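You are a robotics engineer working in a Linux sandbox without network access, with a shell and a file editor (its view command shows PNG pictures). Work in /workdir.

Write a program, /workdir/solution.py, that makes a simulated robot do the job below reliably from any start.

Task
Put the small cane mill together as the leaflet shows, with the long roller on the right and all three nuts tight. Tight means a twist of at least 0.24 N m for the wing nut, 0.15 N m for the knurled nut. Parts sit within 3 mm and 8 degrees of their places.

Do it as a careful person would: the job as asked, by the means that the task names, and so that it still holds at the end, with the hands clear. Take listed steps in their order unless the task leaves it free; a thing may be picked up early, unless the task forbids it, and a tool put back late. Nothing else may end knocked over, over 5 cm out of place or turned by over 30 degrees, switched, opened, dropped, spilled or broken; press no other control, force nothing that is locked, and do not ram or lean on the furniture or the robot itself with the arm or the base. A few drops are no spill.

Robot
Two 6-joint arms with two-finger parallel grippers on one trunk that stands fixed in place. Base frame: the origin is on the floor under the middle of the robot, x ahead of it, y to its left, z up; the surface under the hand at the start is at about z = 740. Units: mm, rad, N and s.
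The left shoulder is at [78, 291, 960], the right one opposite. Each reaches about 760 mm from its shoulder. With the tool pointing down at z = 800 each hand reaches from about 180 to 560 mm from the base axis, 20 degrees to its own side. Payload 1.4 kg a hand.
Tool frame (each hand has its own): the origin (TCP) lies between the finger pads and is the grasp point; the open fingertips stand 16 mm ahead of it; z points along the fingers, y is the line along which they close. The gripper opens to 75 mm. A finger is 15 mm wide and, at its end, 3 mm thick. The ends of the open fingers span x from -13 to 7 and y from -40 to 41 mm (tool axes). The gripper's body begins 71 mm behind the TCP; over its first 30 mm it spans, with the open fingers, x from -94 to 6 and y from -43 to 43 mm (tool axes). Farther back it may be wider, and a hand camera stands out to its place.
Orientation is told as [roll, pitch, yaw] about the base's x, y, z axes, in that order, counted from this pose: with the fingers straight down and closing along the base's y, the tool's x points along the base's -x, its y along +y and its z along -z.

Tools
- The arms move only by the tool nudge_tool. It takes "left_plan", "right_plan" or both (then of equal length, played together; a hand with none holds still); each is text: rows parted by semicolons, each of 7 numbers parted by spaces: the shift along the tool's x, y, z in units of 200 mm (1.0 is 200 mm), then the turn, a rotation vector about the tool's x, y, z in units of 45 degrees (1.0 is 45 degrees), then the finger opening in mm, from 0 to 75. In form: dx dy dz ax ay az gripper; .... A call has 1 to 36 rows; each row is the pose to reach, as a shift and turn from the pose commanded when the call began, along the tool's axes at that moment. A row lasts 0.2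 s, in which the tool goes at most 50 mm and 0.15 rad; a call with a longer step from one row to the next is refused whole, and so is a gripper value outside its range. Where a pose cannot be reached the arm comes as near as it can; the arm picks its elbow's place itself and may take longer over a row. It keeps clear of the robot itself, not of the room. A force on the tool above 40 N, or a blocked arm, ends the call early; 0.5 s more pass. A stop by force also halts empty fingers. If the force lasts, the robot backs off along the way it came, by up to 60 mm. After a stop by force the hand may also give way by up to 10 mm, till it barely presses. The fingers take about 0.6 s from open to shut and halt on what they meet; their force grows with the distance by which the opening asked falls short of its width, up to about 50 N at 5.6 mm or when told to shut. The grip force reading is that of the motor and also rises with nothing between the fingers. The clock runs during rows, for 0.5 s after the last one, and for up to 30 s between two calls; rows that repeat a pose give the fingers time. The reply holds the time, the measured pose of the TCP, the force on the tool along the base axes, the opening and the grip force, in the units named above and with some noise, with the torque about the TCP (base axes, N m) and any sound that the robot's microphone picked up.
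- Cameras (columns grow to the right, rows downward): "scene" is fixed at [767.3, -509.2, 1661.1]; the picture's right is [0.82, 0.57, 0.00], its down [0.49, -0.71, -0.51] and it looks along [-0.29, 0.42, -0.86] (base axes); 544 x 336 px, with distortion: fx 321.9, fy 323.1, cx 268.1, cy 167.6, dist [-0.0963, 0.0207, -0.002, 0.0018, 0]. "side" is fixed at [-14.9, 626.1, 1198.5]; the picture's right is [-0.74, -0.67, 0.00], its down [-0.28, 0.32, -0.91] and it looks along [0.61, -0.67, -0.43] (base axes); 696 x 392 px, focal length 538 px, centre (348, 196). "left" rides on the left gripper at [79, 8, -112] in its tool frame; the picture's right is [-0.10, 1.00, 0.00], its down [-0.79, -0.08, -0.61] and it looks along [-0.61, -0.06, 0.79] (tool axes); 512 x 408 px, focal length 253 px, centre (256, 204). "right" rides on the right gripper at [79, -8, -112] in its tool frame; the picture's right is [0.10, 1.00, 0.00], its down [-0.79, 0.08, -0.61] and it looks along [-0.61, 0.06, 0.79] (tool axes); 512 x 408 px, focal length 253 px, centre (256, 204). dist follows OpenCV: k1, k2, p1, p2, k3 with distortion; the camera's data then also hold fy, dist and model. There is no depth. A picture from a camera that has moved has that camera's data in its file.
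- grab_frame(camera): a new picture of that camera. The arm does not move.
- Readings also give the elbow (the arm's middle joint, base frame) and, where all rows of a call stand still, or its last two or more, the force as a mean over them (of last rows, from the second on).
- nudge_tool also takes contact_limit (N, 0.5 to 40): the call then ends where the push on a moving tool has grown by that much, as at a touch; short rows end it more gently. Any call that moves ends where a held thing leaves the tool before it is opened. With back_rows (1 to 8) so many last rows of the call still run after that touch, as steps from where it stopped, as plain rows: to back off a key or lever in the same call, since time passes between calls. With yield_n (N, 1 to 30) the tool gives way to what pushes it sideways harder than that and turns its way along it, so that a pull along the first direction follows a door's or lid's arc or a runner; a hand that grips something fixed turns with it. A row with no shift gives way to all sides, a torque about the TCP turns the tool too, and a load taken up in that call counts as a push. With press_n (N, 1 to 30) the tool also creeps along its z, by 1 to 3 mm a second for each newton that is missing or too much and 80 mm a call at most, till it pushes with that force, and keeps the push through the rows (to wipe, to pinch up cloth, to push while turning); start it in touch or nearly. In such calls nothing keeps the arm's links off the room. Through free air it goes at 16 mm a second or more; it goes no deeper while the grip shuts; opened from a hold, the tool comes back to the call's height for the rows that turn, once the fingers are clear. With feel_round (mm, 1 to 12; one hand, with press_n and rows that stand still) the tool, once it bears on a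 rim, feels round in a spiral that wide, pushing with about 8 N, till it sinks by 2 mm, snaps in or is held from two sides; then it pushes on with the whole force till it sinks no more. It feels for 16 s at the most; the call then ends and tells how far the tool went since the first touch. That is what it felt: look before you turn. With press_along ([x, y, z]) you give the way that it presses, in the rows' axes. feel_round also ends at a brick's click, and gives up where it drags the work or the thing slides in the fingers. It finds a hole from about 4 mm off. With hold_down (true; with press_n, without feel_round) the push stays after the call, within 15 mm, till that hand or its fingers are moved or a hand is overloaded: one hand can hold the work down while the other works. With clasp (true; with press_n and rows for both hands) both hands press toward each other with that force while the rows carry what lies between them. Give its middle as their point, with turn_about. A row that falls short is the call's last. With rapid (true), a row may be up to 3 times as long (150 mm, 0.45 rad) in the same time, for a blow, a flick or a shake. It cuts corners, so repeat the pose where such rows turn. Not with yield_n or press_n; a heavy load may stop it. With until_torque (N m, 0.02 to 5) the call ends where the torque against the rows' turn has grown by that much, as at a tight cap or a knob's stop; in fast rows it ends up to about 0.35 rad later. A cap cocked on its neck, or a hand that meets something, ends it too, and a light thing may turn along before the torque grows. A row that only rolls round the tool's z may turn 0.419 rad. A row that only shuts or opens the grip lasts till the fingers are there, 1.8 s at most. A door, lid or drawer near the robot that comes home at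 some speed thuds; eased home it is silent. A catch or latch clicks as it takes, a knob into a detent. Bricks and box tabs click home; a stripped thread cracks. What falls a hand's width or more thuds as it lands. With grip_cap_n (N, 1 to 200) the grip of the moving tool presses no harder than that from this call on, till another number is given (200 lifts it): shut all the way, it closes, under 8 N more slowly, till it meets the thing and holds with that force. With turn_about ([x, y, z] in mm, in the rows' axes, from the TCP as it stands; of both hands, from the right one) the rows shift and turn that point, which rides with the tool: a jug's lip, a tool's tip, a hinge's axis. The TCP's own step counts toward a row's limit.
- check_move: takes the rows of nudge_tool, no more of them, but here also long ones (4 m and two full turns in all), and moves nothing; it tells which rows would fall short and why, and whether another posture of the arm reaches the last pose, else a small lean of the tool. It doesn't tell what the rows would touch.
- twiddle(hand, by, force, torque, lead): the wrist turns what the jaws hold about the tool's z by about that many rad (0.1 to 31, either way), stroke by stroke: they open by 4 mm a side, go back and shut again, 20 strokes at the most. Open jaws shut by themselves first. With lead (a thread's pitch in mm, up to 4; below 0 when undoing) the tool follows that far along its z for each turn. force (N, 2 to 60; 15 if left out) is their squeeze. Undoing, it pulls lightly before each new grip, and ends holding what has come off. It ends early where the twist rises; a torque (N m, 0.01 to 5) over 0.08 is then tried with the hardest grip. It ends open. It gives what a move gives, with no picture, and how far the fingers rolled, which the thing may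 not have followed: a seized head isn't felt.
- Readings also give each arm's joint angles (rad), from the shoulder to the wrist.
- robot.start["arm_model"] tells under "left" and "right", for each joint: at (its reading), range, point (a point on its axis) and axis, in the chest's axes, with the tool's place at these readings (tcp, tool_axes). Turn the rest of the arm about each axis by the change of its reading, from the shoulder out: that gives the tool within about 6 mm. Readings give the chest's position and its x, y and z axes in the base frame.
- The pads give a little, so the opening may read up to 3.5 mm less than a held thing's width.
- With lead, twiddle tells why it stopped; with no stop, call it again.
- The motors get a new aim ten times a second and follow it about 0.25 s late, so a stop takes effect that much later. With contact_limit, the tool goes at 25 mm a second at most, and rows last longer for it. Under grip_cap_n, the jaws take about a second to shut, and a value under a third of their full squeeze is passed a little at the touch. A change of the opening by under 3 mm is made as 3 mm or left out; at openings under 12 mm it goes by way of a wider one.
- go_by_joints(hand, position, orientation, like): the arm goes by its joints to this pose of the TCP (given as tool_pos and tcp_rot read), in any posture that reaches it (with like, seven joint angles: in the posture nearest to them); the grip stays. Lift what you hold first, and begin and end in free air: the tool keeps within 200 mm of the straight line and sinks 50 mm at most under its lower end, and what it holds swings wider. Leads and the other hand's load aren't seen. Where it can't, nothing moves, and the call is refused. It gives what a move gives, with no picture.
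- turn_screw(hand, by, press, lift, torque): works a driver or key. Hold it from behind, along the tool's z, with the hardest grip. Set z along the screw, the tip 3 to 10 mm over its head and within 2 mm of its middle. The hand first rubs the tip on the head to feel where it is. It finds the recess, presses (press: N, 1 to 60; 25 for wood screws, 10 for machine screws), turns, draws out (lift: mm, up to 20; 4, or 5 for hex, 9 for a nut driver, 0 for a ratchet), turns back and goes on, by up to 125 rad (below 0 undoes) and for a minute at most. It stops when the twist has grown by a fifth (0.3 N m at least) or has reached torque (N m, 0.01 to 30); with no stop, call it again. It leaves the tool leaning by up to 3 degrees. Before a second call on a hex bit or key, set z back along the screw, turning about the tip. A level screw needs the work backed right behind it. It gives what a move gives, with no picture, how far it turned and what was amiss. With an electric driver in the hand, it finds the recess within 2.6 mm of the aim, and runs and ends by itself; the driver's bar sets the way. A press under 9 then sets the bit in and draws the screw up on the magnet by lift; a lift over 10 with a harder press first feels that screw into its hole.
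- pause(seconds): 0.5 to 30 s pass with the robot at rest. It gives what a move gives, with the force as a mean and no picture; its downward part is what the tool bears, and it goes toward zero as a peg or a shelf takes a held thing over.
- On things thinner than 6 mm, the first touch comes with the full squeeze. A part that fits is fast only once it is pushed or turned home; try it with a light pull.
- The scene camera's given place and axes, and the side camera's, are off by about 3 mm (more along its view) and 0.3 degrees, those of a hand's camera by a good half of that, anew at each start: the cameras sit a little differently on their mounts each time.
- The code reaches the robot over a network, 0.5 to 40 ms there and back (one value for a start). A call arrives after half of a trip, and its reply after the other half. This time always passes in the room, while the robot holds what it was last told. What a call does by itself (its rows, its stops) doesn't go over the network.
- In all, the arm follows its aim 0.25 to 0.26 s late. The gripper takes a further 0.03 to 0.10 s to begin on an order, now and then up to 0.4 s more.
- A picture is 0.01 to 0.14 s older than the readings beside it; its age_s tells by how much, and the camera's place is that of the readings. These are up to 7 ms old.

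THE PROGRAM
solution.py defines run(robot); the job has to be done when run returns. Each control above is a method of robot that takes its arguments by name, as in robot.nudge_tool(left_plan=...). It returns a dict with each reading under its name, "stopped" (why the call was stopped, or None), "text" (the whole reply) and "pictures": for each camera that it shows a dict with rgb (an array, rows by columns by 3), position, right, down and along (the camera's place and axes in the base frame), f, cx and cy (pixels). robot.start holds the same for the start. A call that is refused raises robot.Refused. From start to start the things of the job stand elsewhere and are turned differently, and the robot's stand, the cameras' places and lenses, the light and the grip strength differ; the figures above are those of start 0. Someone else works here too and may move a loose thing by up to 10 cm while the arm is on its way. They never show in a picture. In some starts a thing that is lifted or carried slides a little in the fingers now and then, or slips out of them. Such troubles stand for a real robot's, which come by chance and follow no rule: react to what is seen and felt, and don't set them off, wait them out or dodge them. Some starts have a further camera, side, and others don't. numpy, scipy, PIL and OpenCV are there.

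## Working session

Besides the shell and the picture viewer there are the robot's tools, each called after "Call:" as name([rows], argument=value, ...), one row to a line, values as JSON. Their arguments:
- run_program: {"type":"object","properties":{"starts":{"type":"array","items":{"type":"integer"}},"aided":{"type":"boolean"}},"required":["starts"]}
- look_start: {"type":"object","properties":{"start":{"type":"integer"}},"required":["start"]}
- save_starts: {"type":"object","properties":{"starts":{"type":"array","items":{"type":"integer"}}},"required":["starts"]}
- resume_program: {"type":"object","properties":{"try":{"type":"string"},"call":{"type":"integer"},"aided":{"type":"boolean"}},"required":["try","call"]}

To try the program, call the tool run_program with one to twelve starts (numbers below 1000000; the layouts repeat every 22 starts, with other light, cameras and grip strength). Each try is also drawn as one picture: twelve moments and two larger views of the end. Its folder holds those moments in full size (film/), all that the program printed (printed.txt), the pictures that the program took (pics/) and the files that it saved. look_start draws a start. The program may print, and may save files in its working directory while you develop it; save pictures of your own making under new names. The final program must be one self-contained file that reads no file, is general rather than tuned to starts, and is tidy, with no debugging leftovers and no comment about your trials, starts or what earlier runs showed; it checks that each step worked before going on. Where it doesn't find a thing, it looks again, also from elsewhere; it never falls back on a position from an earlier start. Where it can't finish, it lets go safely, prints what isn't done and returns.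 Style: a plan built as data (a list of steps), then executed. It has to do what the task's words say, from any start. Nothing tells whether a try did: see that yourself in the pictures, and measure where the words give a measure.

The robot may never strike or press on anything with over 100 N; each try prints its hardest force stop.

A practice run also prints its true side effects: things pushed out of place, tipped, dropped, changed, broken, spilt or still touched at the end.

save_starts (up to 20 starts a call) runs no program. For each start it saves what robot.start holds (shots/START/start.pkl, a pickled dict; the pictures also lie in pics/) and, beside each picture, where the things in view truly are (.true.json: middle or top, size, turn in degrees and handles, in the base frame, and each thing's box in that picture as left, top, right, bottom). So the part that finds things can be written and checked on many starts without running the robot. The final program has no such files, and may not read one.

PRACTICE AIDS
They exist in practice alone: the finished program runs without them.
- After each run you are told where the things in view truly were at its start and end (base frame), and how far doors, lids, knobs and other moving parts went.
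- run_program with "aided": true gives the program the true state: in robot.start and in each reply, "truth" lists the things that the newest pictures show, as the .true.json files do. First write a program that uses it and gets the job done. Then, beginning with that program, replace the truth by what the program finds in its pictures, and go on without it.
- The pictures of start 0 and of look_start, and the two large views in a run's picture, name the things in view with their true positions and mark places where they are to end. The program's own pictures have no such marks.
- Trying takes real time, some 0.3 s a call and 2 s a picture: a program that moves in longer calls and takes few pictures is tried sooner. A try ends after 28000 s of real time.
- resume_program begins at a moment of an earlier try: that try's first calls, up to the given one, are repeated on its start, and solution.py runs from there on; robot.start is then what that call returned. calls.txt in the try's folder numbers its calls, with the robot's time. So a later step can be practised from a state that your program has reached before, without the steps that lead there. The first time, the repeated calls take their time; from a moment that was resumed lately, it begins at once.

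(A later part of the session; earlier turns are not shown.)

```bash
cd /workdir; ls; wc -l src/*
```

```text
Cs.pkl
__pycache__
build.py
bushes.py
cal.pkl
cal1.py
cal2.py
col1.py
data.py
det1.py
det2.py
det3.py
det4.py
dev.py
err1.py
err2.py
err3.py
fing.py
fing2.py
full.py
grip1.py
harness.py
init_base.py
kin.py
kin0.py
lg.sh
mill.py
mills.pkl
mills.py
models.py
old
ov.py
pics
plan1.py
probe.pkl
probe1.py
probe2.py
probe3.py
proto.py
rob.py
runs
shots
show.py
showcal.py
slides.py
solution.py
src
start0
sub.py
t1.py
t2.py
t3.py
t4.py
t5.py
tr.py
v
vis.py
    31 src/00_head.py
   145 src/10_geometry.py
   278 src/20_shapes.py
   207 src/30_sight.py
    99 src/40_belief.py
   240 src/50_arm.py
   265 src/60_world.py
   208 src/70_routes.py
   128 src/75_grips.py
   166 src/80_handling.py
   194 src/85_fitting.py
   145 src/90_nuts.py
   115 src/95_plan.py
  2221 total
```

```bash
cd /workdir; cat src/00_head* src/10_geo* src/20_sh*
```

```text
"""Assemble the small cane mill with two soft arms and their hand cameras.

The arms' readings are several millimetres and degrees off, so everything is placed by sight:
edge models of the mill, its parts and the fingers are fitted to the hand cameras' pictures, and
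one Kalman filter holds where the things and the hands are.  The job itself is the list PLAN at
the end of this file.  Units are mm, rad, N and s; torques are in N m.
"""
import heapq
import itertools
from collections import namedtuple

import cv2
import numpy as np
from scipy.optimize import linear_sum_assignment
from scipy.spatial import ConvexHull
from scipy.spatial.distance import cdist
from scipy.spatial.transform import Rotation

TABLE = 740.0
UP = np.array([0.0, 0.0, 1.0])
FINGERS_DOWN = np.diag([-1.0, 1.0, -1.0])
NIB = np.array([1.5, 0, 15.8])
SHOULDER = np.eye(6)[1]
QUARTER = np.pi / 2
DEG = np.pi / 180


class Trouble(Exception):
    """A step did not work out."""


# ---------------------------------------------------------------------------------- geometry

def rot(vector):
    return cv2.Rodrigues(np.array(vector, float))[0]


def rotvec(R):
    return Rotation.from_matrix(R[:3, :3]).as_rotvec()


def rot_z(angle):
    return rot([0, 0, angle])


def pose(position=(0, 0, 0), R=np.eye(3)):
    T = np.eye(4)
    T[:3, :3], T[:3, 3] = R, position
    return T


def flat_pose(x=0.0, y=0.0, z=0.0, yaw=0.0):
    return pose((x, y, z), rot_z(yaw))


def inverse(T):
    return pose(-T[:3, :3].T @ T[:3, 3], T[:3, :3].T)


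def apply(T, points):
    return np.asarray(points) @ T[:3, :3].T + T[:3, 3]


def shifted(T, shift):
    return pose(T[:3, 3] + shift, T[:3, :3])


def swung(T, centre, angle):
    """The pose turned about the upright axis through the centre."""
    return flat_pose(*centre, angle) @ shifted(T, -centre)


def upright(T):
    return flat_pose(*T[:3, 3], yaw_of(T))


def between(A, B, share):
    """The pose that lies this share of the way from A to B."""
    turn = rotvec(B[:3, :3] @ A[:3, :3].T)
    return pose(A[:3, 3] + share * (B[:3, 3] - A[:3, 3]), rot(share * turn) @ A[:3, :3])


def unit(v):
    return v / np.maximum(np.linalg.norm(v, axis=-1, keepdims=True), 1e-9)


def wrap(angle, period=2 * np.pi):
    return (angle + period / 2) % period - period / 2


def yaw_of(T):
    return np.arctan2(T[1, 0] - T[0, 1], T[0, 0] + T[1, 1])


def lean_of(T):
    return np.arccos(np.clip(T[2, 2], -1, 1))


def heading_of(T):
    return np.arctan2(-T[0, 1], T[1, 1])


def twists(axes, points):
    """Columns (velocity at the origin, spin) of turns about these axes through these points."""
    return np.vstack([np.cross(points, axes).T, np.transpose(axes)])


def adjoint(T):
    """Maps a small shift and turn in T's own axes to a twist in the base frame."""
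    return np.hstack([np.vstack([T[:3, :3], np.zeros((3, 3))]), twists(T[:3, :3].T, T[:3, 3])])


def tool_axes(heading, tilt):
    """The tool pointing down, then tilted so that the fingers lead towards this heading."""
    return rot_z(heading) @ rot([0, -tilt, 0]) @ FINGERS_DOWN


class Linkage:
    """Kinematics of one arm, in closed form."""

    LOW = np.array([-2.583, -1.535, 0.035, -1.535, 0.035, -2.059])
    HIGH = np.array([3.019, 2.059, 3.054, 1.535, 3.106, 2.059])
    UPPER, FORE, WRIST, TOOL = 264.0, np.array([245.0, 0, 60]), 74.0, np.array([-44, 0, -166.3])

    def __init__(self, side):
        self.sign = 1.0 if side == 'right' else -1.0
        self.foot = np.array([60.0, -300 * self.sign, 960])

    def chain(self, q):
        """The tool's pose, and a point on each joint's axis and that axis."""
        s = self.sign
        turret = rot_z(s * q[0])
        upper, fore, wrist = (turret @ rot([0, a, 0]) for a in np.cumsum(q[1:4] - [0, QUARTER, QUARTER]))
        shoulder = self.foot + 20 * turret[:, 0]
        elbow = shoulder + self.UPPER * upper[:, 2]
        pitch = elbow + fore @ self.FORE
        centre = pitch - self.WRIST * wrist[:, 2]
        hand = wrist @ rot([s * (QUARTER - q[4]), 0, 0]) @ rot_z(-s * q[5])
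        points = np.array([self.foot, shoulder, elbow, pitch, centre, centre])
        axes = np.array([s * UP, *[turret[:, 1]] * 3, -s * wrist[:, 0], -s * hand[:, 2]])
        return pose(centre + hand @ self.TOOL, hand @ FINGERS_DOWN), points, axes

    def forward(self, q):
        return self.chain(q)[0]

    def jacobian(self, q, point):
        """How this point, carried by the tool, shifts and how the tool turns with each joint."""
        _, points, axes = self.chain(q)
        return np.vstack([np.cross(axes, point - points).T, axes.T])

    def solve(self, T):
        """Joint angles for a tool pose; the elbow comes out straight where it is out of reach."""
        s = self.sign
        hand = T[:3, :3] @ FINGERS_DOWN
        centre = T[:3, 3] - hand @ self.TOOL - self.foot
        bearing = np.arctan2(centre[1], centre[0])
        M = rot_z(-bearing) @ hand
        pitch = np.arctan2(M[0, 2], M[2, 2])
        out = np.hypot(*centre[:2]) - 20 + self.WRIST * np.sin(pitch)
        up = centre[2] + self.WRIST * np.cos(pitch)
        a, b = self.UPPER, np.linalg.norm(self.FORE)
        bend = np.arccos(np.clip((out ** 2 + up ** 2 - a * a - b * b) / (2 * a * b), -1, 1))
        shoulder = np.arctan2(out, up) - np.arctan2(b * np.sin(bend), a + b * np.cos(bend))
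        elbow = bend + np.arctan2(self.FORE[2], self.FORE[0])
        return np.array([s * bearing, shoulder, elbow, pitch - shoulder - elbow + np.pi,
                         QUARTER + s * np.arcsin(np.clip(M[1, 2], -1, 1)), -s * np.arctan2(M[1, 0], M[1, 1])])

    @classmethod
    def within(cls, q, margin=0.015):
        return np.clip(q, cls.LOW + margin, cls.HIGH - margin)

    def room(self, q):
        """How far the joints are from their ends and from a stretched elbow."""
        return min((q - self.LOW).min(), (self.HIGH - q).min(), q[2] - 0.5)


# ------------------------------------------------------------------------------------ shapes

class Shape:
    """A rigid body as a union of convex solids, with the edges that show on it."""

    def __init__(self, spacing=1.0):
        self.spacing = spacing
        self.solids, self.colours, self.creases, self.flanks = [], [], [], []
        self.colour, self.telltale = None, (np.inf, -np.inf)

    def paint(self, colour):
        self.colour = colour
        return self

    def told_by(self, radius, height):
        """Its edges within this radius and above this height tell it from a thing that looks alike."""
        self.telltale = radius, height
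        return self

    def solid(self, points):
        self.solids.append(np.asarray(points, float))
        self.colours.append(self.colour)
        return self

    def steps(self, length):
        count = max(1, round(length / self.spacing))
        return (np.arange(count) + 0.5) / count

    def crease(self, points, tangents, face_a, face_b):
        self.creases.append(np.stack(np.broadcast_arrays(points, tangents, face_a, face_b), 1))

    def line(self, a, b, face_a, face_b):
        a, b = np.array(a, float), np.array(b, float)
        self.crease(a + self.steps(np.linalg.norm(b - a))[:, None] * (b - a), unit(b - a), face_a, face_b)

    def circle(self, radius, centre, slope, facing):
        angle = 2 * np.pi * self.steps(2 * np.pi * radius)
        out = np.c_[np.cos(angle), np.sin(angle), 0 * angle]
        side = facing * UP if slope is None else unit(out + slope * UP)
        self.crease(centre + radius * out, np.cross(UP, out), side, facing * UP)

    def prism(self, outline, z0, z1, frame=np.eye(4)):
        """The outline is convex and runs anticlockwise."""
        low, high = (apply(frame, [(x, y, z) for x, y in outline]) for z in (z0, z1))
        top = frame[:3, 2]
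        side = unit(np.cross(low - np.roll(low, 1, 0), top))
        for i in range(len(outline)):
            self.line(high[i - 1], high[i], side[i], top)
            self.line(low[i - 1], low[i], side[i], -top)
            self.line(low[i - 1], high[i - 1], side[i - 1], side[i])
        return self.solid(np.r_[low, high])

    def box(self, xs, ys, z0, z1):
        (x0, x1), (y0, y1) = sorted(xs), sorted(ys)
        return self.prism([(x0, y0), (x1, y0), (x1, y1), (x0, y1)], z0, z1)

    def lathe(self, profile, at=(0, 0)):
        """A convex turned body; the profile lists (height, radius) from the bottom up."""
        ring = [(np.cos(a), np.sin(a)) for a in np.arange(20) * np.pi / 10]
        slopes = []
        for (z0, r0), (z1, r1) in zip(profile, profile[1:]):
            t = self.steps(z1 - z0)
            slopes.append((r0 - r1) / (z1 - z0))
            self.flanks.append(np.stack(np.broadcast_arrays(*at, z0 + t * (z1 - z0), r0 + t * (r1 - r0), slopes[-1]), 1))
        for end, facing in ((0, -1), (-1, 1)):
            self.circle(profile[end][1], np.r_[at, profile[end][0]], slopes[end], facing)
        return self.solid([(at[0] + r * c, at[1] + r * s, z) for z, r in profile for c, s in ring])

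    def rod(self, radius, z0, z1, at=(0, 0)):
        return self.lathe([(z0, radius), (z1, radius)], at)

    def hole(self, radius, z, at=(0, 0)):
        self.circle(radius, np.r_[at, z], None, 1)
        return self

    def square_hole(self, half, z):
        corners = [(half, half, z), (-half, half, z), (-half, -half, z), (half, -half, z)]
        for i in range(4):
            self.line(corners[i - 1], corners[i], UP, UP)
        return self

    def finish(self):
        """Works out the solids' planes and skin, and drops the edges that are buried or flush."""
        hulls = [ConvexHull(points) for points in self.solids]
        planes = [np.unique(hull.equations.round(4), axis=0) for hull in hulls]
        self.planes = np.vstack(planes).astype(np.float32)
        self.first = np.cumsum([0] + [len(p) for p in planes[:-1]])
        corners = np.vstack(self.solids)
        self.low, self.high = corners.min(0), corners.max(0)
        self.centre = (self.low + self.high) / 2
        self.radius = np.linalg.norm(corners - self.centre, axis=1).max()
        self.girth = np.linalg.norm(corners[:, :2], axis=1).max()
        skin = np.vstack([cover(hull.points[face]) for hull in hulls for face in hull.simplices])
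        self.skin = thinned(skin, 2 + self.spacing)
        self.skin = self.skin[self.depth(self.skin) > -0.5]
        self.flanks = np.vstack([np.zeros((0, 5)), *self.flanks])
        self.creases = np.vstack([np.zeros((0, 4, 3)), *self.creases])
        points, tangents, face_a, face_b = self.creases.transpose(1, 0, 2)
        across = unit(np.cross(tangents, face_a))
        filled = sum(self.depth(points + 0.6 * (np.cos(a) * face_a + np.sin(a) * across)) < 0
                     for a in (np.arange(12) + 0.5) * np.pi / 6)
        drawn = (face_a * face_b).sum(1) > 0.999
        self.creases = self.creases[drawn | ((filled != 6) & (filled < 11))]
        return self

    def probes(self):
        """Points spread through the body, by colour."""
        probes = {}
        for solid, colour in zip(self.solids, self.colours):
            hull = ConvexHull(solid.mean(0) + 0.75 * (solid - solid.mean(0)))
            probes.setdefault(colour, []).extend(np.vstack([cover(hull.points[face]) for face in hull.simplices]))
        return {colour: thinned(np.array(points), 2 + np.sqrt(len(self.skin)) / 4) for colour, points in probes.items()}

    def depth(self, points):
        """About the distance of each point from the body; negative inside it."""
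        return np.maximum.reduceat(points @ self.planes[:, :3].T + self.planes[:, 3], self.first, axis=1).min(1)

    def gap(self, points, reach):
        """The least distance of the points from the body, as far as it is under the reach."""
        near = points[((points > self.low - reach) & (points < self.high + reach)).all(1)]
        return self.depth(near.astype(np.float32)).min(initial=reach)

    def hides(self, points, eye, grow=-0.25):
        """Which of the points this body, grown by so much, hides from the eye."""
        hidden = np.zeros(len(points), bool)
        rays, centre = unit(points - eye), self.centre - eye
        near = np.flatnonzero(centre @ centre - (rays @ centre) ** 2 < (self.radius + 2 * abs(grow)) ** 2)
        if len(near):
            start = (self.planes[:, :3] @ eye + self.planes[:, 3] - grow).astype(np.float32)
            rate = (points[near] - eye).astype(np.float32) @ self.planes[:, :3].T
            cross = -start / np.where(rate == 0, 1e-9, rate)
            enter = np.maximum.reduceat(np.where(rate < 0, cross, 0), self.first, axis=1)
            leave = np.minimum.reduceat(np.where(rate >= 0, cross, 1), self.first, axis=1)
            hidden[near] = (enter < leave).any(1)
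        return hidden

    def edges(self, eye):
        """Points and tangents of the creases and outlines that face the eye."""
        points, tangents, face_a, face_b = self.creases.transpose(1, 0, 2)
        sight = unit(eye - points)
        facing = np.maximum((sight * face_a).sum(1), (sight * face_b).sum(1)) > 0.04
        found = [(points[facing], tangents[facing])]
        x, y, z, radius, slope = self.flanks.T
        grazing = (radius - slope * (eye[2] - z)) / np.hypot(eye[0] - x, eye[1] - y)
        shows = abs(grazing) < 0.95
        for side in (1, -1):
            angle = np.arctan2(eye[1] - y, eye[0] - x) + side * np.arccos(np.clip(grazing, -1, 1))
            out = np.c_[np.cos(angle), np.sin(angle), 0 * angle]
            found.append(((np.c_[x, y, z] + radius[:, None] * out)[shows], unit(UP - slope[:, None] * out)[shows]))
        return tuple(np.vstack(each) for each in zip(*found))


def cover(triangle, spacing=2.5):
    """Points all over a triangle."""
    a, b, c = min((np.roll(triangle, k, 0) for k in range(3)), key=lambda t: np.linalg.norm(t[1] - t[2]))
    along = np.linspace(0, 1, int(np.linalg.norm(b - a) / spacing) + 2)[:, None, None]
    across = np.linspace(0, 1, int(np.linalg.norm(c - b) / spacing) + 2)[:, None]
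    return (a + along * (b - a + across * (c - b))).reshape(-1, 3)


def thinned(points, spacing):
    return points[np.unique(np.round(points / spacing) @ [1, 1e3, 1e6], return_index=True)[1]]


def both(half):
    return -half, half


def mill_shape():
    """The bolted base: x points away from its spout and the origin lies on the table."""
    s = Shape(2.5).paint('green')
    s.box(both(49.1), both(114.4), 0, 8.1).box(both(35.3), both(103.1), 8.1, 39.5)
    s.box((32.4, 35.9), both(63.8), 39.5, 47).box((-83.3, -35.3), both(31.3), 24.8, 39.6)
    s.box((-83.8, -80.2), both(31.8), 39.6, 47.2).rod(18.5, 39.6, 48.2, (-59.1, 0)).hole(15.05, 48.2, (-59.1, 0))
    for k in both(1):
        s.box(both(35.9), (60.3 * k, 63.8 * k), 39.5, 47).box((-35.9, -32.4), (28.2 * k, 63.8 * k), 39.5, 47)
        s.box((-83.8, -35.9), (28.2 * k, 31.8 * k), 39.6, 47.2)
        s.rod(13.9, 39.5, 51.3, (0, 24 * k)).hole(9.35, 51.3, (0, 24 * k))
        s.lathe([(39.5, 14), (118.2, 10.8)], (0, 85.1 * k))
    for k in both(1):
        s.paint('steel').rod(3.9, 118.2, 142.7, (0, 85.1 * k))
    return s


def roller_shape(square_top):
    s = Shape(1.5).paint('steel').rod(5.5, 0, 14).rod(21.8, 14, 69).rod(5.5, 69, 83.4)
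    return s.box(both(4.1), both(4.1), 83.4, square_top)


def plate_shape():
    s = Shape(1.5).paint('green').box(both(100), both(16), 0, 10)
    for k in both(1):
        s.hole(6.3, 10, (24 * k, 0)).hole(4.45, 10, (85.1 * k, 0))
    return s


def gear_shape():
    s = Shape().paint('red').rod(19.65, 0, 8.2).box(both(8.5), both(8.5), 8.2, 18.1).square_hole(4.8, 18.1)
    for k in range(12):
        s.prism([(18.65, -3.2), (27.1, -0.8), (27.1, 0.8), (18.65, 3.2)], 0, 8.2, flat_pose(yaw=k * np.pi / 6))
    return s


def crank_shape():
    s = Shape(1.5).paint('black').box(both(10), both(10), 0, 13.2).square_hole(5.4, 13.2)
    s.box((10, 111.2), both(5.5), 0, 9.3)
    return s.paint('wood').lathe([(9.3, 6.6), (22, 11.2), (47, 11.2), (59, 8)], (102.1, 0))


def wing_nut_shape():
    s = Shape().paint('steel').lathe([(0, 9.0), (10.6, 7.6)]).hole(4, 10.6)
    for yaw in (0, np.pi):
        s.prism([(7, 0.9), (14.1, 8), (18.15, 13.8), (18, 20.5), (11.9, 20.6), (7, 10.6)], -1.8, 1.8,
                pose(R=rot_z(yaw) @ rot([QUARTER, 0, 0])))
    return s


def rest_shape():
    s = Shape(2).paint('wood')
    for k in both(1):
        s.box((54.4 * k, 65.9 * k), both(29.6), 0, 12)
    return s


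# Sections through a finger of the shut gripper, from the tip back: z, near x, far x, inner y, outer y.
FINGER = [(15.8, 5.7, -2.8, 0.05, 2.45), (3.8, 5.9, -14.7, 0.05, 4.6), (-12.7, 6.1, -29.3, 0.85, 7.5),
          (-36.3, 6.4, -51.3, 2.5, 17.1), (-50, 6.6, -91, 3.4, 22.7), (-66, 6.6, -91, 3.4, 25)]


def finger_shape(side):
    """The finger on this side of the tool's y; its edges are the outline that the hand camera sees."""
    s = Shape(1.5)
    rings = np.array([[(far, side * inner, z), (near, side * outer, z), (near, side * inner, z), (far, side * outer, z)]
                      for z, near, far, inner, outer in FINGER])
    for a, b in zip(rings, rings[1:]):
        s.solid(np.r_[a, b])
    for a, b in zip(rings, rings[1:4]):
        for corner in (0, 1):
            s.line(a[corner], b[corner], (1, 0, 0), (1, 0, 0))
    return s.solid(list(itertools.product((-92, 7), (-22 * side, 25 * side), (-72, -62))))


def palm_shape():
    """The gripper's body and the wrist motor behind it."""
    s = Shape(4)
    for xs, ys, zs in (((-94, 7), 43, (-95, -71)), ((-74, -12), 30, (-140, -95)), ((-135, -14), 31, (-200, -136))):
        s.solid(list(itertools.product(xs, both(ys), zs)))
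    return s


def camera_shape():
    """The hand camera and its stalk, in the tool's axes."""
    s = Shape(3).solid(list(itertools.product((74, 108), both(22), (-144, -110))))
    return s.solid(list(itertools.product((-14, 74), both(14), (-136, -120))))


SHAPES = {
    'mill': mill_shape(),
    'strainer': Shape().paint('steel').rod(14.5, 0, 27).lathe([(27, 14.5), (30, 11.5)]),
    'bush': Shape().paint('brass').rod(8.45, 0, 10.7).rod(12.9, 10.7, 20).hole(7.3, 20).told_by(9, 19),
    'short roller': roller_shape(102).told_by(9, 95),
    'long roller': roller_shape(113.8).rod(2.75, 113.8, 127).told_by(9, 104),
    'plate': plate_shape(),
    'wing nut': wing_nut_shape(),
    'gear': gear_shape(),
    'crank': crank_shape(),
    'knurled nut': Shape().paint('brass').rod(12.7, 0.7, 14).hole(3, 14).told_by(9, 13),
    'block': Shape(3).paint('wood').box(both(70), both(30), 0, 22),
    'rest': rest_shape(),
    'finger -': finger_shape(-1),
    'finger +': finger_shape(1),
    'palm': palm_shape(),
    'camera': camera_shape(),
}
for shape in SHAPES.values():
    shape.finish()
```

```bash
cd /workdir; cat src/30_* src/40_*
```

```text
# ------------------------------------------------------------------------------------- sight

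def bench(spacing):
    """A grid of points on the part of the table that the arms can reach."""
    points = np.stack(np.meshgrid(np.arange(260, 760, spacing), np.arange(-620, 620, spacing), TABLE), -1).reshape(-1, 3)
    return points[np.hypot(points[:, 0] - 60, abs(points[:, 1]) - 300) < 740]


class Picture:
    """One picture of a hand camera, with the measurements that model fitting needs."""

    BINS = 8

    def __init__(self, data, camera):
        self.camera, self.rgb = camera, data['rgb']
        self.focal, self.middle = data['f'], np.array([data['cx'], data['cy']]) - 0.5
        self.size = np.array(self.rgb.shape[1::-1])
        self.tones = cv2.GaussianBlur((255 * (self.rgb / 255) ** 0.6).astype(np.float32), (0, 0), 0.6)
        gx, gy = (cv2.Sobel(self.tones, -1, *order, scale=1 / 8) for order in ((1, 0), (0, 1)))
        xx, xy, yy = ((a * b).sum(2) for a, b in ((gx, gx), (gx, gy), (gy, gy)))
        power = xx + yy + 1e-3
        self.faint = max(4.0, 2.5 * float(np.sqrt(np.median(power))))
        strength = 255 * power / (power + self.faint ** 2)
        self.slopes = [np.uint8(((xx * c * c + 2 * xy * c * s + yy * s * s) / power) ** 4 * strength)
                       for a in np.arange(self.BINS) * np.pi / self.BINS for c, s in [np.float32([np.cos(a), np.sin(a)])]]
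        self.tensor = cv2.GaussianBlur(np.dstack([xx, 2 * xy, yy]), (0, 0), 1.0)
        self.spreads, self.hands = {}, []
        self.fix()

    def fix(self):
        """Takes over where the camera is now believed to be."""
        self.pose = self.camera.pose
        self.eye = self.pose[:3, 3]

    def carry(self, change):
        """Goes along with a change in where the whole scene is believed to be."""
        self.pose, self.hands = change @ self.pose, [(shape, change @ T) for shape, T in self.hands]
        self.eye = self.pose[:3, 3]
        return self

    def project(self, points):
        seen = (points - self.eye) @ self.pose[:3, :3]
        return self.focal * seen[..., :2] / np.maximum(seen[..., 2:], 1) + self.middle, seen

    def holds(self, pixels, seen, border=3):
        return (seen[..., 2] > 20) & (pixels > border).all(-1) & (pixels < self.size - 1 - border).all(-1)

    def flow(self, points):
        """The points' pixels, and how these move as the points do."""
        pixels, seen = self.project(points)
        across, along = self.pose[:3, :2].T, self.pose[:3, 2]
        return pixels, (self.focal * across - (pixels - self.middle)[:, :, None] * along) / seen[:, 2, None, None]

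    def outline(self, shape, T):
        """The pixels that a shape covers."""
        mask = np.zeros(self.rgb.shape[:2], np.uint8)
        for solid in shape.solids:
            pixels, seen = self.project(apply(T, solid))
            if seen[:, 2].min() > 5:
                cv2.fillConvexPoly(mask, cv2.convexHull((pixels * 16).astype(np.int32)), 1, shift=4)
        return mask

    def colours(self, hidden):
        """Maps of how much each pixel speaks for each colour, from -5 to 5, judged against the table's own."""
        logs = np.log(cv2.GaussianBlur(self.rgb.astype(np.float32), (0, 0), 0.7) + 6)
        tints = logs[..., [0, 2, 1]] - logs[..., 1:2] * np.float32([1, 1, 0])
        spots, seen = self.project(bench(20))
        column, row = spots[self.holds(spots, seen)].astype(int).T
        red, blue, light = np.moveaxis(tints - np.median(tints[row, column][~hidden[row, column]], 0), 2, 0)
        grey = (red > -0.2) & (red < 0.08 - 0.2 * blue) & (blue > -0.3)
        brass = (blue < -0.25) & (red > 0.05) & (red < 0.1 - 0.33 * blue)
        classes = {'green': red < -0.25, 'red': (red > 0.45) & (blue > -0.4), 'brass': brass,
                   'wood': (red > 0.08) & (red < 0.4) & ~brass, 'black': (abs(red) < 0.2) & (light < -1.05),
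                   'steel': grey & (light > -1.7) & (light < np.where(blue > 0.12, 0.05, -0.4))}
        against = np.where(light > -1.2, -5, -1)
        return {name: np.int8(np.where(match, 5, against) * ~hidden) for name, match in classes.items()}

    def sample(self, chart, spots, offsets):
        """The chart's values at each spot plus each offset; zero outside the picture."""
        lens = np.array([[self.focal, 0, self.middle[0]], [0, self.focal, self.middle[1]], [0, 0, 1]]) @ self.pose[:3, :3].T
        x, y, z = np.float32(lens @ (spots - self.eye).T)[:, None] + np.float32(lens @ offsets.T)[:, :, None]
        z = np.maximum(z, 1)
        return cv2.remap(chart, x / z, y / z, cv2.INTER_NEAREST) / np.float32(5)

    def agreement(self, pixels, normals, slack):
        """How much the pixels look like edges with their normals, give or take so many pixels."""
        if slack not in self.spreads:
            disc = cv2.getStructuringElement(cv2.MORPH_ELLIPSE, (2 * slack - 1,) * 2)
            self.spreads[slack] = np.stack([cv2.GaussianBlur(cv2.dilate(s, disc), (0, 0), 0.5 * slack) for s in self.slopes])
        bins = np.round(np.arctan2(normals[:, 1], normals[:, 0]) * self.BINS / np.pi).astype(int) % self.BINS
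        spots = np.clip(pixels + 0.5, 0, self.size - 1).astype(np.int32)
        return self.spreads[slack][bins, spots[..., 1], spots[..., 0]].mean(-1) / 255

    def nearest_edges(self, pixels, normals, reach):
        """The offset along each normal to the likeliest edge, and how clear that edge is."""
        offsets = np.arange(-reach - 1, reach + 1.01, 0.5)
        line = 0
        for step in (-1, 0, 1):
            spots = (pixels + step * normals[:, ::-1] * [1, -1])[:, None] + offsets[:, None] * normals[:, None]
            line = line + cv2.remap(self.tones, spots.astype(np.float32), None, cv2.INTER_CUBIC,
                                    borderMode=cv2.BORDER_REPLICATE) / 3
        slope, offsets = np.linalg.norm(line[:, 2:] - line[:, :-2], axis=2), offsets[2:-2]
        trio = slope[:, :-2], slope[:, 1:-1], slope[:, 2:]
        score = ((trio[1] > trio[0]) & (trio[1] >= trio[2])) * np.sqrt(trio[1]) * np.exp(-(offsets / reach) ** 2)
        rows, best = np.arange(len(pixels)), score.argmax(1)
        a, b, c = (part[rows, best] for part in trio)
        peak = score[rows, best] > 0
        found = offsets[best] + peak * 0.25 * (c - a) / np.maximum(2 * b - a - c, 1e-6)
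        tensor = cv2.remap(self.tensor, np.float32(pixels + found[:, None] * normals)[None], None, cv2.INTER_LINEAR)[0]
        straight = (tensor * normals[:, [0, 0, 1]] * normals[:, [0, 1, 1]]).sum(1) / (tensor[:, 0] + tensor[:, 2] + 1e-3)
        return found, peak * np.minimum(straight / 0.9, 1) ** 3 * b ** 4 / (b ** 4 + self.faint ** 4)


Fit = namedtuple('Fit', 'pose spread share telltale count')


class Fitter:
    """Fits the edges of one shape to one picture; screens are the (shape, pose) that may hide it."""

    MOST = 260
    SIZE_ERROR = 0.4

    def __init__(self, picture, shape, screens):
        self.picture, self.shape, self.screens = picture, shape, screens
        self.random = np.random.default_rng(0)

    def unhidden(self, T, points):
        """The indices of those of the shape's points that nothing hides."""
        keep = np.flatnonzero(~self.shape.hides(points, apply(inverse(T), self.picture.eye)))
        for shape, S in self.screens:
            back = inverse(S)
            keep = keep[~shape.hides(apply(back @ T, points[keep]), apply(back, self.picture.eye), 0.8)]
        return keep

    def greenness(self, T):
        """How much of the shape's place in the picture has the mill's colour."""
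        skin = self.shape.skin
        pixels, seen = self.picture.project(apply(T, skin[self.unhidden(T, skin)]))
        column, row = pixels[self.picture.holds(pixels, seen)].astype(int).T
        red, green, _ = self.picture.rgb[row, column].T
        return (red + 4.0 < 0.75 * green).sum() / max(1, len(red))

    def visible(self, T):
        """The edge points in plain view at this pose, about evenly spread over the picture."""
        picture, eye = self.picture, apply(inverse(T), self.picture.eye)
        points, tangents = self.shape.edges(eye)
        pixels, seen = picture.project(apply(T, points))
        stride = self.shape.spacing * picture.focal / np.maximum(seen[:, 2], 1)
        stride *= np.linalg.norm(np.cross(tangents, unit(points - eye)), axis=1)
        weight = np.cumsum(np.minimum(stride / 1.5, 1) * picture.holds(pixels, seen))
        keep = np.flatnonzero(np.diff(np.floor(weight * min(1, 3 * self.MOST / weight.max(initial=1))), prepend=0))
        keep = keep[self.unhidden(T, points[keep])]
        keep = keep[np.linspace(0, len(keep) - 1, min(len(keep), self.MOST)).astype(int)]
        return points[keep], tangents[keep]

    def linearise(self, T, points, tangents):
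        """Pixels, edge normals, and how the pixels move with a small change of the pose."""
        pixels, flow = self.picture.flow(apply(T, points))
        flow = flow @ T[:3, :3]
        normals = unit(np.einsum('nij,nj->ni', flow, tangents))[:, ::-1] * [1, -1]
        return pixels, normals, np.concatenate([flow, np.cross(points[:, None], flow)], 2)

    def fit(self, guess, spread, widest=np.inf):
        """The likeliest pose near the guess, whose error has this covariance; None if too little shows.

        The search keeps within about the widest number of pixels.
        """
        root, z = np.linalg.cholesky(spread), np.zeros(6)

        def at(z):
            change = root @ z
            return guess @ pose(change[:3], rot(change[3:]))

        edges = self.visible(guess)
        for slack, sweep in ((4, widest), (2, 5), (1, 2)):
            if len(edges[0]) < 25:
                return None
            pixels, normals, motion = self.linearise(at(z), *(part[::2] for part in edges))
            motion = motion @ root
            power, ways = np.linalg.eigh(np.einsum('nij,nik->jk', motion, motion) / len(motion))
            if power[-1] > (0.5 * slack) ** 2:
                draws = self.random.normal(size=(int(min(4000, 300 + 400 * power[-1] / slack ** 2)), 6))
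                draws[0] = 0
                draws = draws / np.sqrt(1 / 1.4 ** 2 + np.maximum(power, 0) / sweep ** 2) @ ways.T
                moved = pixels + (draws @ motion.reshape(-1, 6).T).reshape(len(draws), -1, 2)
                score = self.picture.agreement(moved, normals, slack) - 0.003 * ((z + draws) ** 2).sum(1)
                z = z + draws[score.argmax()]
                edges = self.visible(at(z))
        if len(edges[0]) < 25:
            return None
        for reach in (3, 2, 2):
            pixels, normals, motion = self.linearise(at(z), *edges)
            offsets, clear = self.picture.nearest_edges(pixels, normals, reach)
            rows = np.einsum('ni,nij->nj', normals, motion)
            swell = ((edges[0] - self.shape.centre) * rows[:, :3]).sum(1) * self.SIZE_ERROR / self.shape.radius
            rows, step = np.c_[rows @ root, swell], np.zeros(7)
            for scale in (reach / 2, reach / 3, reach / 4, reach / 4):
                weights = clear / (1 + ((offsets - rows @ step) / scale) ** 2) * 4 / (1 + len(rows) / 80)
                information = np.eye(7) + rows.T @ (rows * weights[:, None])
                step = np.linalg.solve(information, rows.T @ (weights * offsets) - np.r_[z, 0])
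            z = z + step[:6]
        matches = clear * np.exp(-((offsets - rows @ step) / 0.8) ** 2)
        telling = (np.hypot(*edges[0].T[:2]) < self.shape.telltale[0]) & (edges[0][:, 2] > self.shape.telltale[1])
        return Fit(at(z), root @ np.linalg.inv(information)[:6, :6] @ root.T, matches.mean() - 0.002 * z @ z,
                   (matches[telling].sum() + 1) / (telling.sum() + 3), len(rows))


# ------------------------------------------------------------------------------------ belief

class Belief:
    """A Kalman filter over the errors of all frames."""

    SIZE = 200

    def __init__(self):
        self.spread = np.zeros((self.SIZE, self.SIZE))
        self.frames, self.used = [], 0

    def enrol(self, frame, sigmas):
        slot = slice(self.used, self.used + len(sigmas))
        self.used = slot.stop
        self.frames.append(frame)
        self.forget(slot, sigmas)
        return slot

    def forget(self, slot, sigmas):
        self.spread[slot], self.spread[:, slot] = 0, 0
        self.loosen(slot, sigmas)

    def loosen(self, slot, sigmas):
        """Adds errors of these sizes or, given a matrix, along its columns."""
        root = np.diag(sigmas) if np.ndim(sigmas) == 1 else sigmas
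        self.spread[slot, slot] += root @ root.T

    def transform(self, slot, rows):
        """The errors in this slot become these combinations of all errors."""
        self.spread[slot] = rows @ self.spread
        self.spread[:, slot] = self.spread @ rows.T

    def relation(self, frame, other):
        """How the errors move one frame against another (or the room), in the first one's axes."""
        return adjoint(inverse(frame.pose)) @ (frame.jacobian() - (other.jacobian() if other else 0))

    def observe(self, frame, other, relative, before, after):
        """Takes in a frame's pose against another, whose covariance a measurement shrank from before to after."""
        gain = np.linalg.solve(before, self.relation(frame, other) @ self.spread).T
        self.spread -= gain @ (before - after) @ gain.T
        self.spread = (self.spread + self.spread.T) / 2
        start = inverse(other.pose) @ frame.pose
        miss = difference(start, relative)
        goal = self.relation(frame, other) @ gain @ miss
        for _ in range(3):
            change = gain @ miss
            for each in self.frames:
                each.correct(change[each.slot])
            miss = goal - difference(start, inverse(other.pose) @ frame.pose)


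def difference(A, B):
    """The shift and turn from pose A to pose B, in A's axes."""
    D = inverse(A) @ B
    return np.r_[D[:3, 3], rotvec(D)]


class Frame:
    """An uncertain pose that rides on a parent frame, or stands in the room."""

    def __init__(self, belief, parent, local, sigmas):
        self.belief, self.parent, self.local = belief, parent, local
        self.slot = belief.enrol(self, sigmas)

    @property
    def pose(self):
        return self.parent.pose @ self.local if self.parent else self.local

    @property
    def position(self):
        return self.pose[:3, 3]

    def jacobian(self):
        J = self.parent.jacobian() if self.parent else np.zeros((6, Belief.SIZE))
        J[:, self.slot] += adjoint(self.pose)
        return J

    def correct(self, change):
        self.local = self.local @ pose(change[:3], rot(change[3:]))

    def put(self, parent, local, sigmas):
        self.parent, self.local = parent, local
        self.belief.forget(self.slot, sigmas)

    def hand_to(self, parent, sigmas):
        """From now on it rides on another parent; the change jolts it by so much."""
        self.belief.transform(self.slot, self.belief.relation(self, parent))
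        self.parent, self.local = parent, inverse(parent.pose) @ self.pose if parent else self.pose
        self.belief.loosen(self.slot, sigmas)


class Thing(Frame):
    """A body with a shape."""

    def __init__(self, belief, kind, parent=None, local=np.eye(4), sigmas=(0,) * 6):
        super().__init__(belief, parent, local, sigmas)
        self.kind, self.shape = kind, SHAPES[kind]
```

```bash
cd /workdir; cat src/50_*
```

```text
# -------------------------------------------------------------------------------------- arms

class Arm(Frame):
    """One arm: moves it in spite of its soft, sticky joints, and estimates where its tool truly is.

    The true pose is the read one with constant joint offsets, a misplaced foot, and a stray
    error that changes with the posture.
    """

    STIFFNESS = np.array([80.0, 80, 80, 10, 10, 10])
    FRICTION = np.array([0.007, 0.013, 0.016, 0.017, 0.017, 0.014])
    SAG = np.array([0, -0.004, -0.003, 0, 0, 0])
    FLEX = 1 / 12
    STRAY = np.array([4, 4, 4, 0.008, 0.008, 0.008])
    RUN_UP = np.array([0.016, -0.036, -0.033, 0.06, 0.042, 0.037])
    JOINTS = [0, 1, 3, 4, 5, 6]

    def __init__(self, robot, belief, side):
        self.robot, self.belief, self.side, self.linkage = robot, belief, side, Linkage(side)
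        self.errors = np.zeros(18)
        self.slot = belief.enrol(self, [*[0.02] * 3, *[0.045] * 3, *[8] * 3, *[0.01] * 3, *self.STRAY])
        self.held, self.width, self.origin, self.weight = None, 0.0, None, 0.0
        self.trail, self.doubt, self.eased_at = np.array([0, 0, 0.003, -0.009, 0, 0]), np.zeros((7, 7)), np.zeros(6)
        self.fingers = [Thing(belief, kind, self) for kind in ('finger -', 'finger +')]
        self.parts = [*self.fingers, Thing(belief, 'palm', self), Thing(belief, 'camera', self)]
        self.read(robot.start)
        self.aim, self.seen_at, self.seen_lead, self.grip = self.q, self.q, 0, self.opening
        data = robot.start['pictures'][side]
        axes = Rotation.from_matrix(np.transpose([data['right'], data['down'], data['along']])).as_matrix()
        mount = inverse(self.linkage.forward(self.q)) @ pose(data['position'], axes)
        self.camera = Frame(belief, self, mount, [1.8] * 3 + [0.003] * 3)

    def read(self, reply):
        def value(name):
            return np.array(reply[f'{self.side}_{name}'], float)

        axes = Rotation.from_euler('xyz', value('tcp_rot')).as_matrix() @ FINGERS_DOWN
        self.q = self.linkage.solve(pose(value('tool_pos'), axes))
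        self.opening, self.force, self.moment = float(value('opening')), value('force'), value('moment')
        for finger, side in zip(self.fingers, both(0.5)):
            finger.local = pose((0, side * self.opening, 0))

    # where the tool truly is

    def fade(self, q):
        """How much of the stray error that was last seen still holds at this posture."""
        return np.exp(-np.linalg.norm(q - self.seen_at) ** 2 / 2)

    def true_pose(self, q):
        offsets, foot, stray = self.errors.reshape(3, 6)
        T, stray = self.linkage.forward(q + offsets), stray * self.fade(q)
        position = T[:3, 3] + foot[:3] + np.cross(foot[3:], T[:3, 3] - self.linkage.foot) + stray[:3]
        return pose(position, rot(foot[3:] + stray[3:]) @ T[:3, :3])

    @property
    def bent(self):
        """The joint angles with the links' flexing taken off."""
        return self.q - self.FLEX * (self.aim - self.q)

    @property
    def pose(self):
        return self.true_pose(self.bent)

    def jacobian(self):
        T, points, axes = self.linkage.chain(self.q + self.errors[:6])
        J = np.zeros((6, Belief.SIZE))
        J[:, self.slot] = np.hstack([twists(axes, points), adjoint(pose(self.linkage.foot)), adjoint(pose(T[:3, 3]))])
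        return J

    def correct(self, change):
        self.errors = self.errors + change

    def catch_up(self):
        """Lets the stray error grow uncertain by the way that the arm has gone since."""
        slot, fade = slice(self.slot.stop - 6, self.slot.stop), self.fade(self.bent)
        self.errors[12:] *= fade
        self.belief.transform(slot, fade * np.eye(Belief.SIZE)[slot])
        change = 2 * np.linalg.norm(self.bent - self.seen_at) + 3 * np.linalg.norm(self.aim - self.q - self.seen_lead)
        self.belief.loosen(slot, self.STRAY * min(1.2, 0.08 + change))
        self.seen_at, self.seen_lead = self.bent, self.aim - self.q

    def posture(self, T):
        """The joint angles to be read when the tool truly stands at this pose."""
        asked = T
        for _ in range(3):
            q = self.linkage.solve(asked) - self.errors[:6]
            asked = self.linkage.forward(q + self.errors[:6]) @ inverse(self.true_pose(q)) @ T
        return self.linkage.solve(asked) - self.errors[:6]

    # moving

    def effort(self, force=(0, 0, 0), torque=(0, 0, 0), point=None, q=None):
        """How far the joints' aims must lead for the tool to exert this force and torque."""
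        q = self.q if q is None else q
        J = self.linkage.jacobian(q, self.linkage.forward(q)[:3, 3] + (0 if point is None else point - self.position))
        return (J[:3].T @ force / 1000 + J[3:].T @ torque) / self.STIFFNESS

    def plan(self, rows):
        """Rows of joint aims and openings, as the robot wants them told."""
        start = self.linkage.forward(self.aim)
        steps = (np.r_[difference(start, self.linkage.forward(aim)) / np.repeat([200, np.pi / 4], 3), grip] for aim, grip in rows)
        return {self.side + '_plan': ';'.join(' '.join(f'{value:.6f}' for value in step) for step in steps)}

    def send(self, aims, grips=None, **options):
        """Plays the joint aims as rows, with one opening for all or one for each; tells why it was stopped."""
        rows, last = [], self.aim
        for aim, grip in zip(Linkage.within(aims), np.broadcast_to(self.grip if grips is None else grips, len(aims))):
            step = difference(self.linkage.forward(last), self.linkage.forward(aim))
            count = int(max(np.linalg.norm(step[:3]) / 42, np.linalg.norm(step[3:]) / 0.14)) + 1
            rows.extend((row, np.clip(grip, 0, 75)) for row in np.linspace(last, aim, count + 1)[1:])
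            last = aim
        for first in range(0, len(rows), 36):
            batch = rows[first:first + 36]
            reply = self.robot.nudge_tool(**self.plan(batch), **options)
            self.aim, self.grip = batch[-1]
            self.read(reply)
            if reply['stopped'] or any('out of reach' in key for key in reply):
                far_short = abs(self.aim - self.q).max() > 0.08
                self.jump(self.q)
                if reply['stopped'] or far_short:
                    return reply['stopped'] or 'out of reach'
        return None

    def jump(self, q):
        """Goes by the joints, which also makes the commanded pose known again."""
        T, like = self.linkage.forward(q), np.zeros(7)
        like[self.JOINTS], self.aim = q, q
        angles = Rotation.from_matrix(T[:3, :3] @ FINGERS_DOWN).as_euler('xyz')
        self.read(self.robot.go_by_joints(hand=self.side, position=T[:3, 3].tolist(), orientation=angles.tolist(),
                                          like=like.tolist()))

    def lead(self, q, way):
        """The aim that drags the joints through this posture, each in its way from -1 to 1."""
        load = self.effort(self.weight * UP, q=q)
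        friction = self.FRICTION + 0.15 * abs(load) + 3 * abs(self.effort(UP, q=q)) * SHOULDER
        return q + self.SAG + load + way * friction

    def leads(self, postures, push=0):
        """The aims that take the joints from the first posture through the others, pushing down with this force."""
        ways = np.clip(np.diff(postures, axis=0) / 0.001, -1, 1)
        return [self.lead(q, way) + self.effort(-push * UP, q=q) for q, way in zip(postures[1:], ways)]

    def move(self, aims, grips=None):
        stop = self.send(aims, grips)
        if stop:
            raise Trouble(f'the {self.side} arm was stopped: {stop}')

    def follow(self, postures, grips=None):
        """Goes through the postures, one for each row, and comes to rest with slack joints."""
        aims = self.leads([self.q, *postures])
        self.move(aims + aims[-1:] + [self.lead(postures[-1], 0)], grips and grips + grips[-1:] * 2)

    def drag(self, poses, push=0, **options):
        """Goes from the first true pose through the others and stays tense; tells why it was stopped."""
        aims = self.leads([self.posture(T) for T in poses], push)
        return self.send(aims + aims[-1:], **options)

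    def line(self, start, goal, pace):
        """Postures along the straight way between two true poses, this many millimetres apart."""
        step = difference(start, goal)
        count = int(max(np.linalg.norm(step[:3]), 280 * np.linalg.norm(step[3:])) / pace) + 2
        return [self.posture(between(start, goal, share)) for share in np.linspace(0, 1, count + 1)[1:]]

    def glide(self, goal, pace=6):
        self.follow(self.line(self.pose, goal, pace))

    def lift(self, height):
        """Goes straight up by at least about this much."""
        goal, sag = shifted(self.pose, height * UP), 0
        for _ in range(3):
            self.glide(shifted(goal, sag * UP), 4)
            sag += goal[2, 3] - self.position[2]
            if goal[2, 3] - self.position[2] < 6:
                return
        raise Trouble(f'the {self.side} hand does not come up')

    def bear(self, weight):
        """Takes a load on or off."""
        self.weight = weight
        self.doubt[6], self.doubt[:, 6] = 0, 0
        self.doubt[6, 6] = (0.2 * weight) ** 2

    def slack(self):
        """The aim at which the joints push on nothing."""
        return self.lead(self.bent + self.FLEX * (self.lead(self.q, 0) - self.q), 0)

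    def relax(self):
        for _ in range(1 + (abs(self.aim - self.slack()).max() > 0.08)):
            self.move(np.linspace(self.aim, self.slack(), 3)[1:])

    def swoop(self, point):
        """How a point in the hand moves for each millimetre that the shoulder alone raises it, and that turn."""
        way = self.linkage.jacobian(self.q, point - self.position + self.linkage.forward(self.q)[:3, 3])[:3, 1]
        return way / way[2], SHOULDER / way[2]

    def dip(self, depth, point):
        """Lowers a point in the hand by the shoulder alone, so that no other joint slips."""
        start = self.aim + self.lead(self.q, SHOULDER) - self.lead(self.q, 0)
        aims = list(np.linspace(start, start - depth * self.swoop(point)[1], int(depth / 2) + 2))
        self.move(aims + aims[-1:])

    def press(self, force, point):
        """Pushes straight down at this point, then goes slack."""
        aim = self.lead(self.q, SHOULDER) + self.effort(-force * UP, point=point)
        self.send([*np.linspace(self.aim, aim, 3 + int(force / 8))[1:], aim, aim])
        self.relax()

    def ease(self, goal):
        """Comes down on a true pose precisely: from a little above, every joint always turning the same way."""
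        q = self.posture(goal)
        q = q + self.FLEX * (self.lead(q, 0) - q)
        back = self.RUN_UP.copy()
        J = self.linkage.jacobian(q, goal[:3, 3])[:2]
        back[4] *= -np.sign(J[:, 4] @ J[:, 0])
        way = -np.sign(back)
        start = [self.lead(each, np.sign(q + back - self.q)) for each in np.linspace(self.q, q + back, 3)[1:]]
        final = [self.lead(q + share * back, way) + self.trail for share in np.linspace(1, 0, 5)]
        self.move(start + start[-1:] + final + final[-1:] * 3 + [self.lead(q, 0)])
        self.adapt(q)

    def adapt(self, q):
        """Learns from how far an easing missed this posture how the joints trail and what the load weighs."""
        self.doubt[:6, :6] += np.eye(6) * min(0.003, 0.0009 + 0.005 * np.linalg.norm(q - self.eased_at)) ** 2
        causes = np.c_[np.eye(6), self.effort(UP)]
        gain = self.doubt @ causes.T @ np.linalg.inv(causes @ self.doubt @ causes.T + 0.003 ** 2 * np.eye(6))
        miss = q - self.q
        change = gain @ miss / max(1, abs(miss).max() / 0.012)
        self.trail, self.weight = np.clip(self.trail + change[:6], -0.02, 0.02), self.weight + change[6]
        self.doubt, self.eased_at = self.doubt - gain @ causes @ self.doubt, q

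        self.move([self.aim] * 2, opening)

    def release(self, opening):
        """Goes slack, so that nothing is flicked away, and opens the fingers."""
        slack = self.slack()
        if self.send([(self.aim + slack) / 2, *[slack] * 4], [self.grip] * 3 + [opening] * 2):
            self.set_grip(opening)
```

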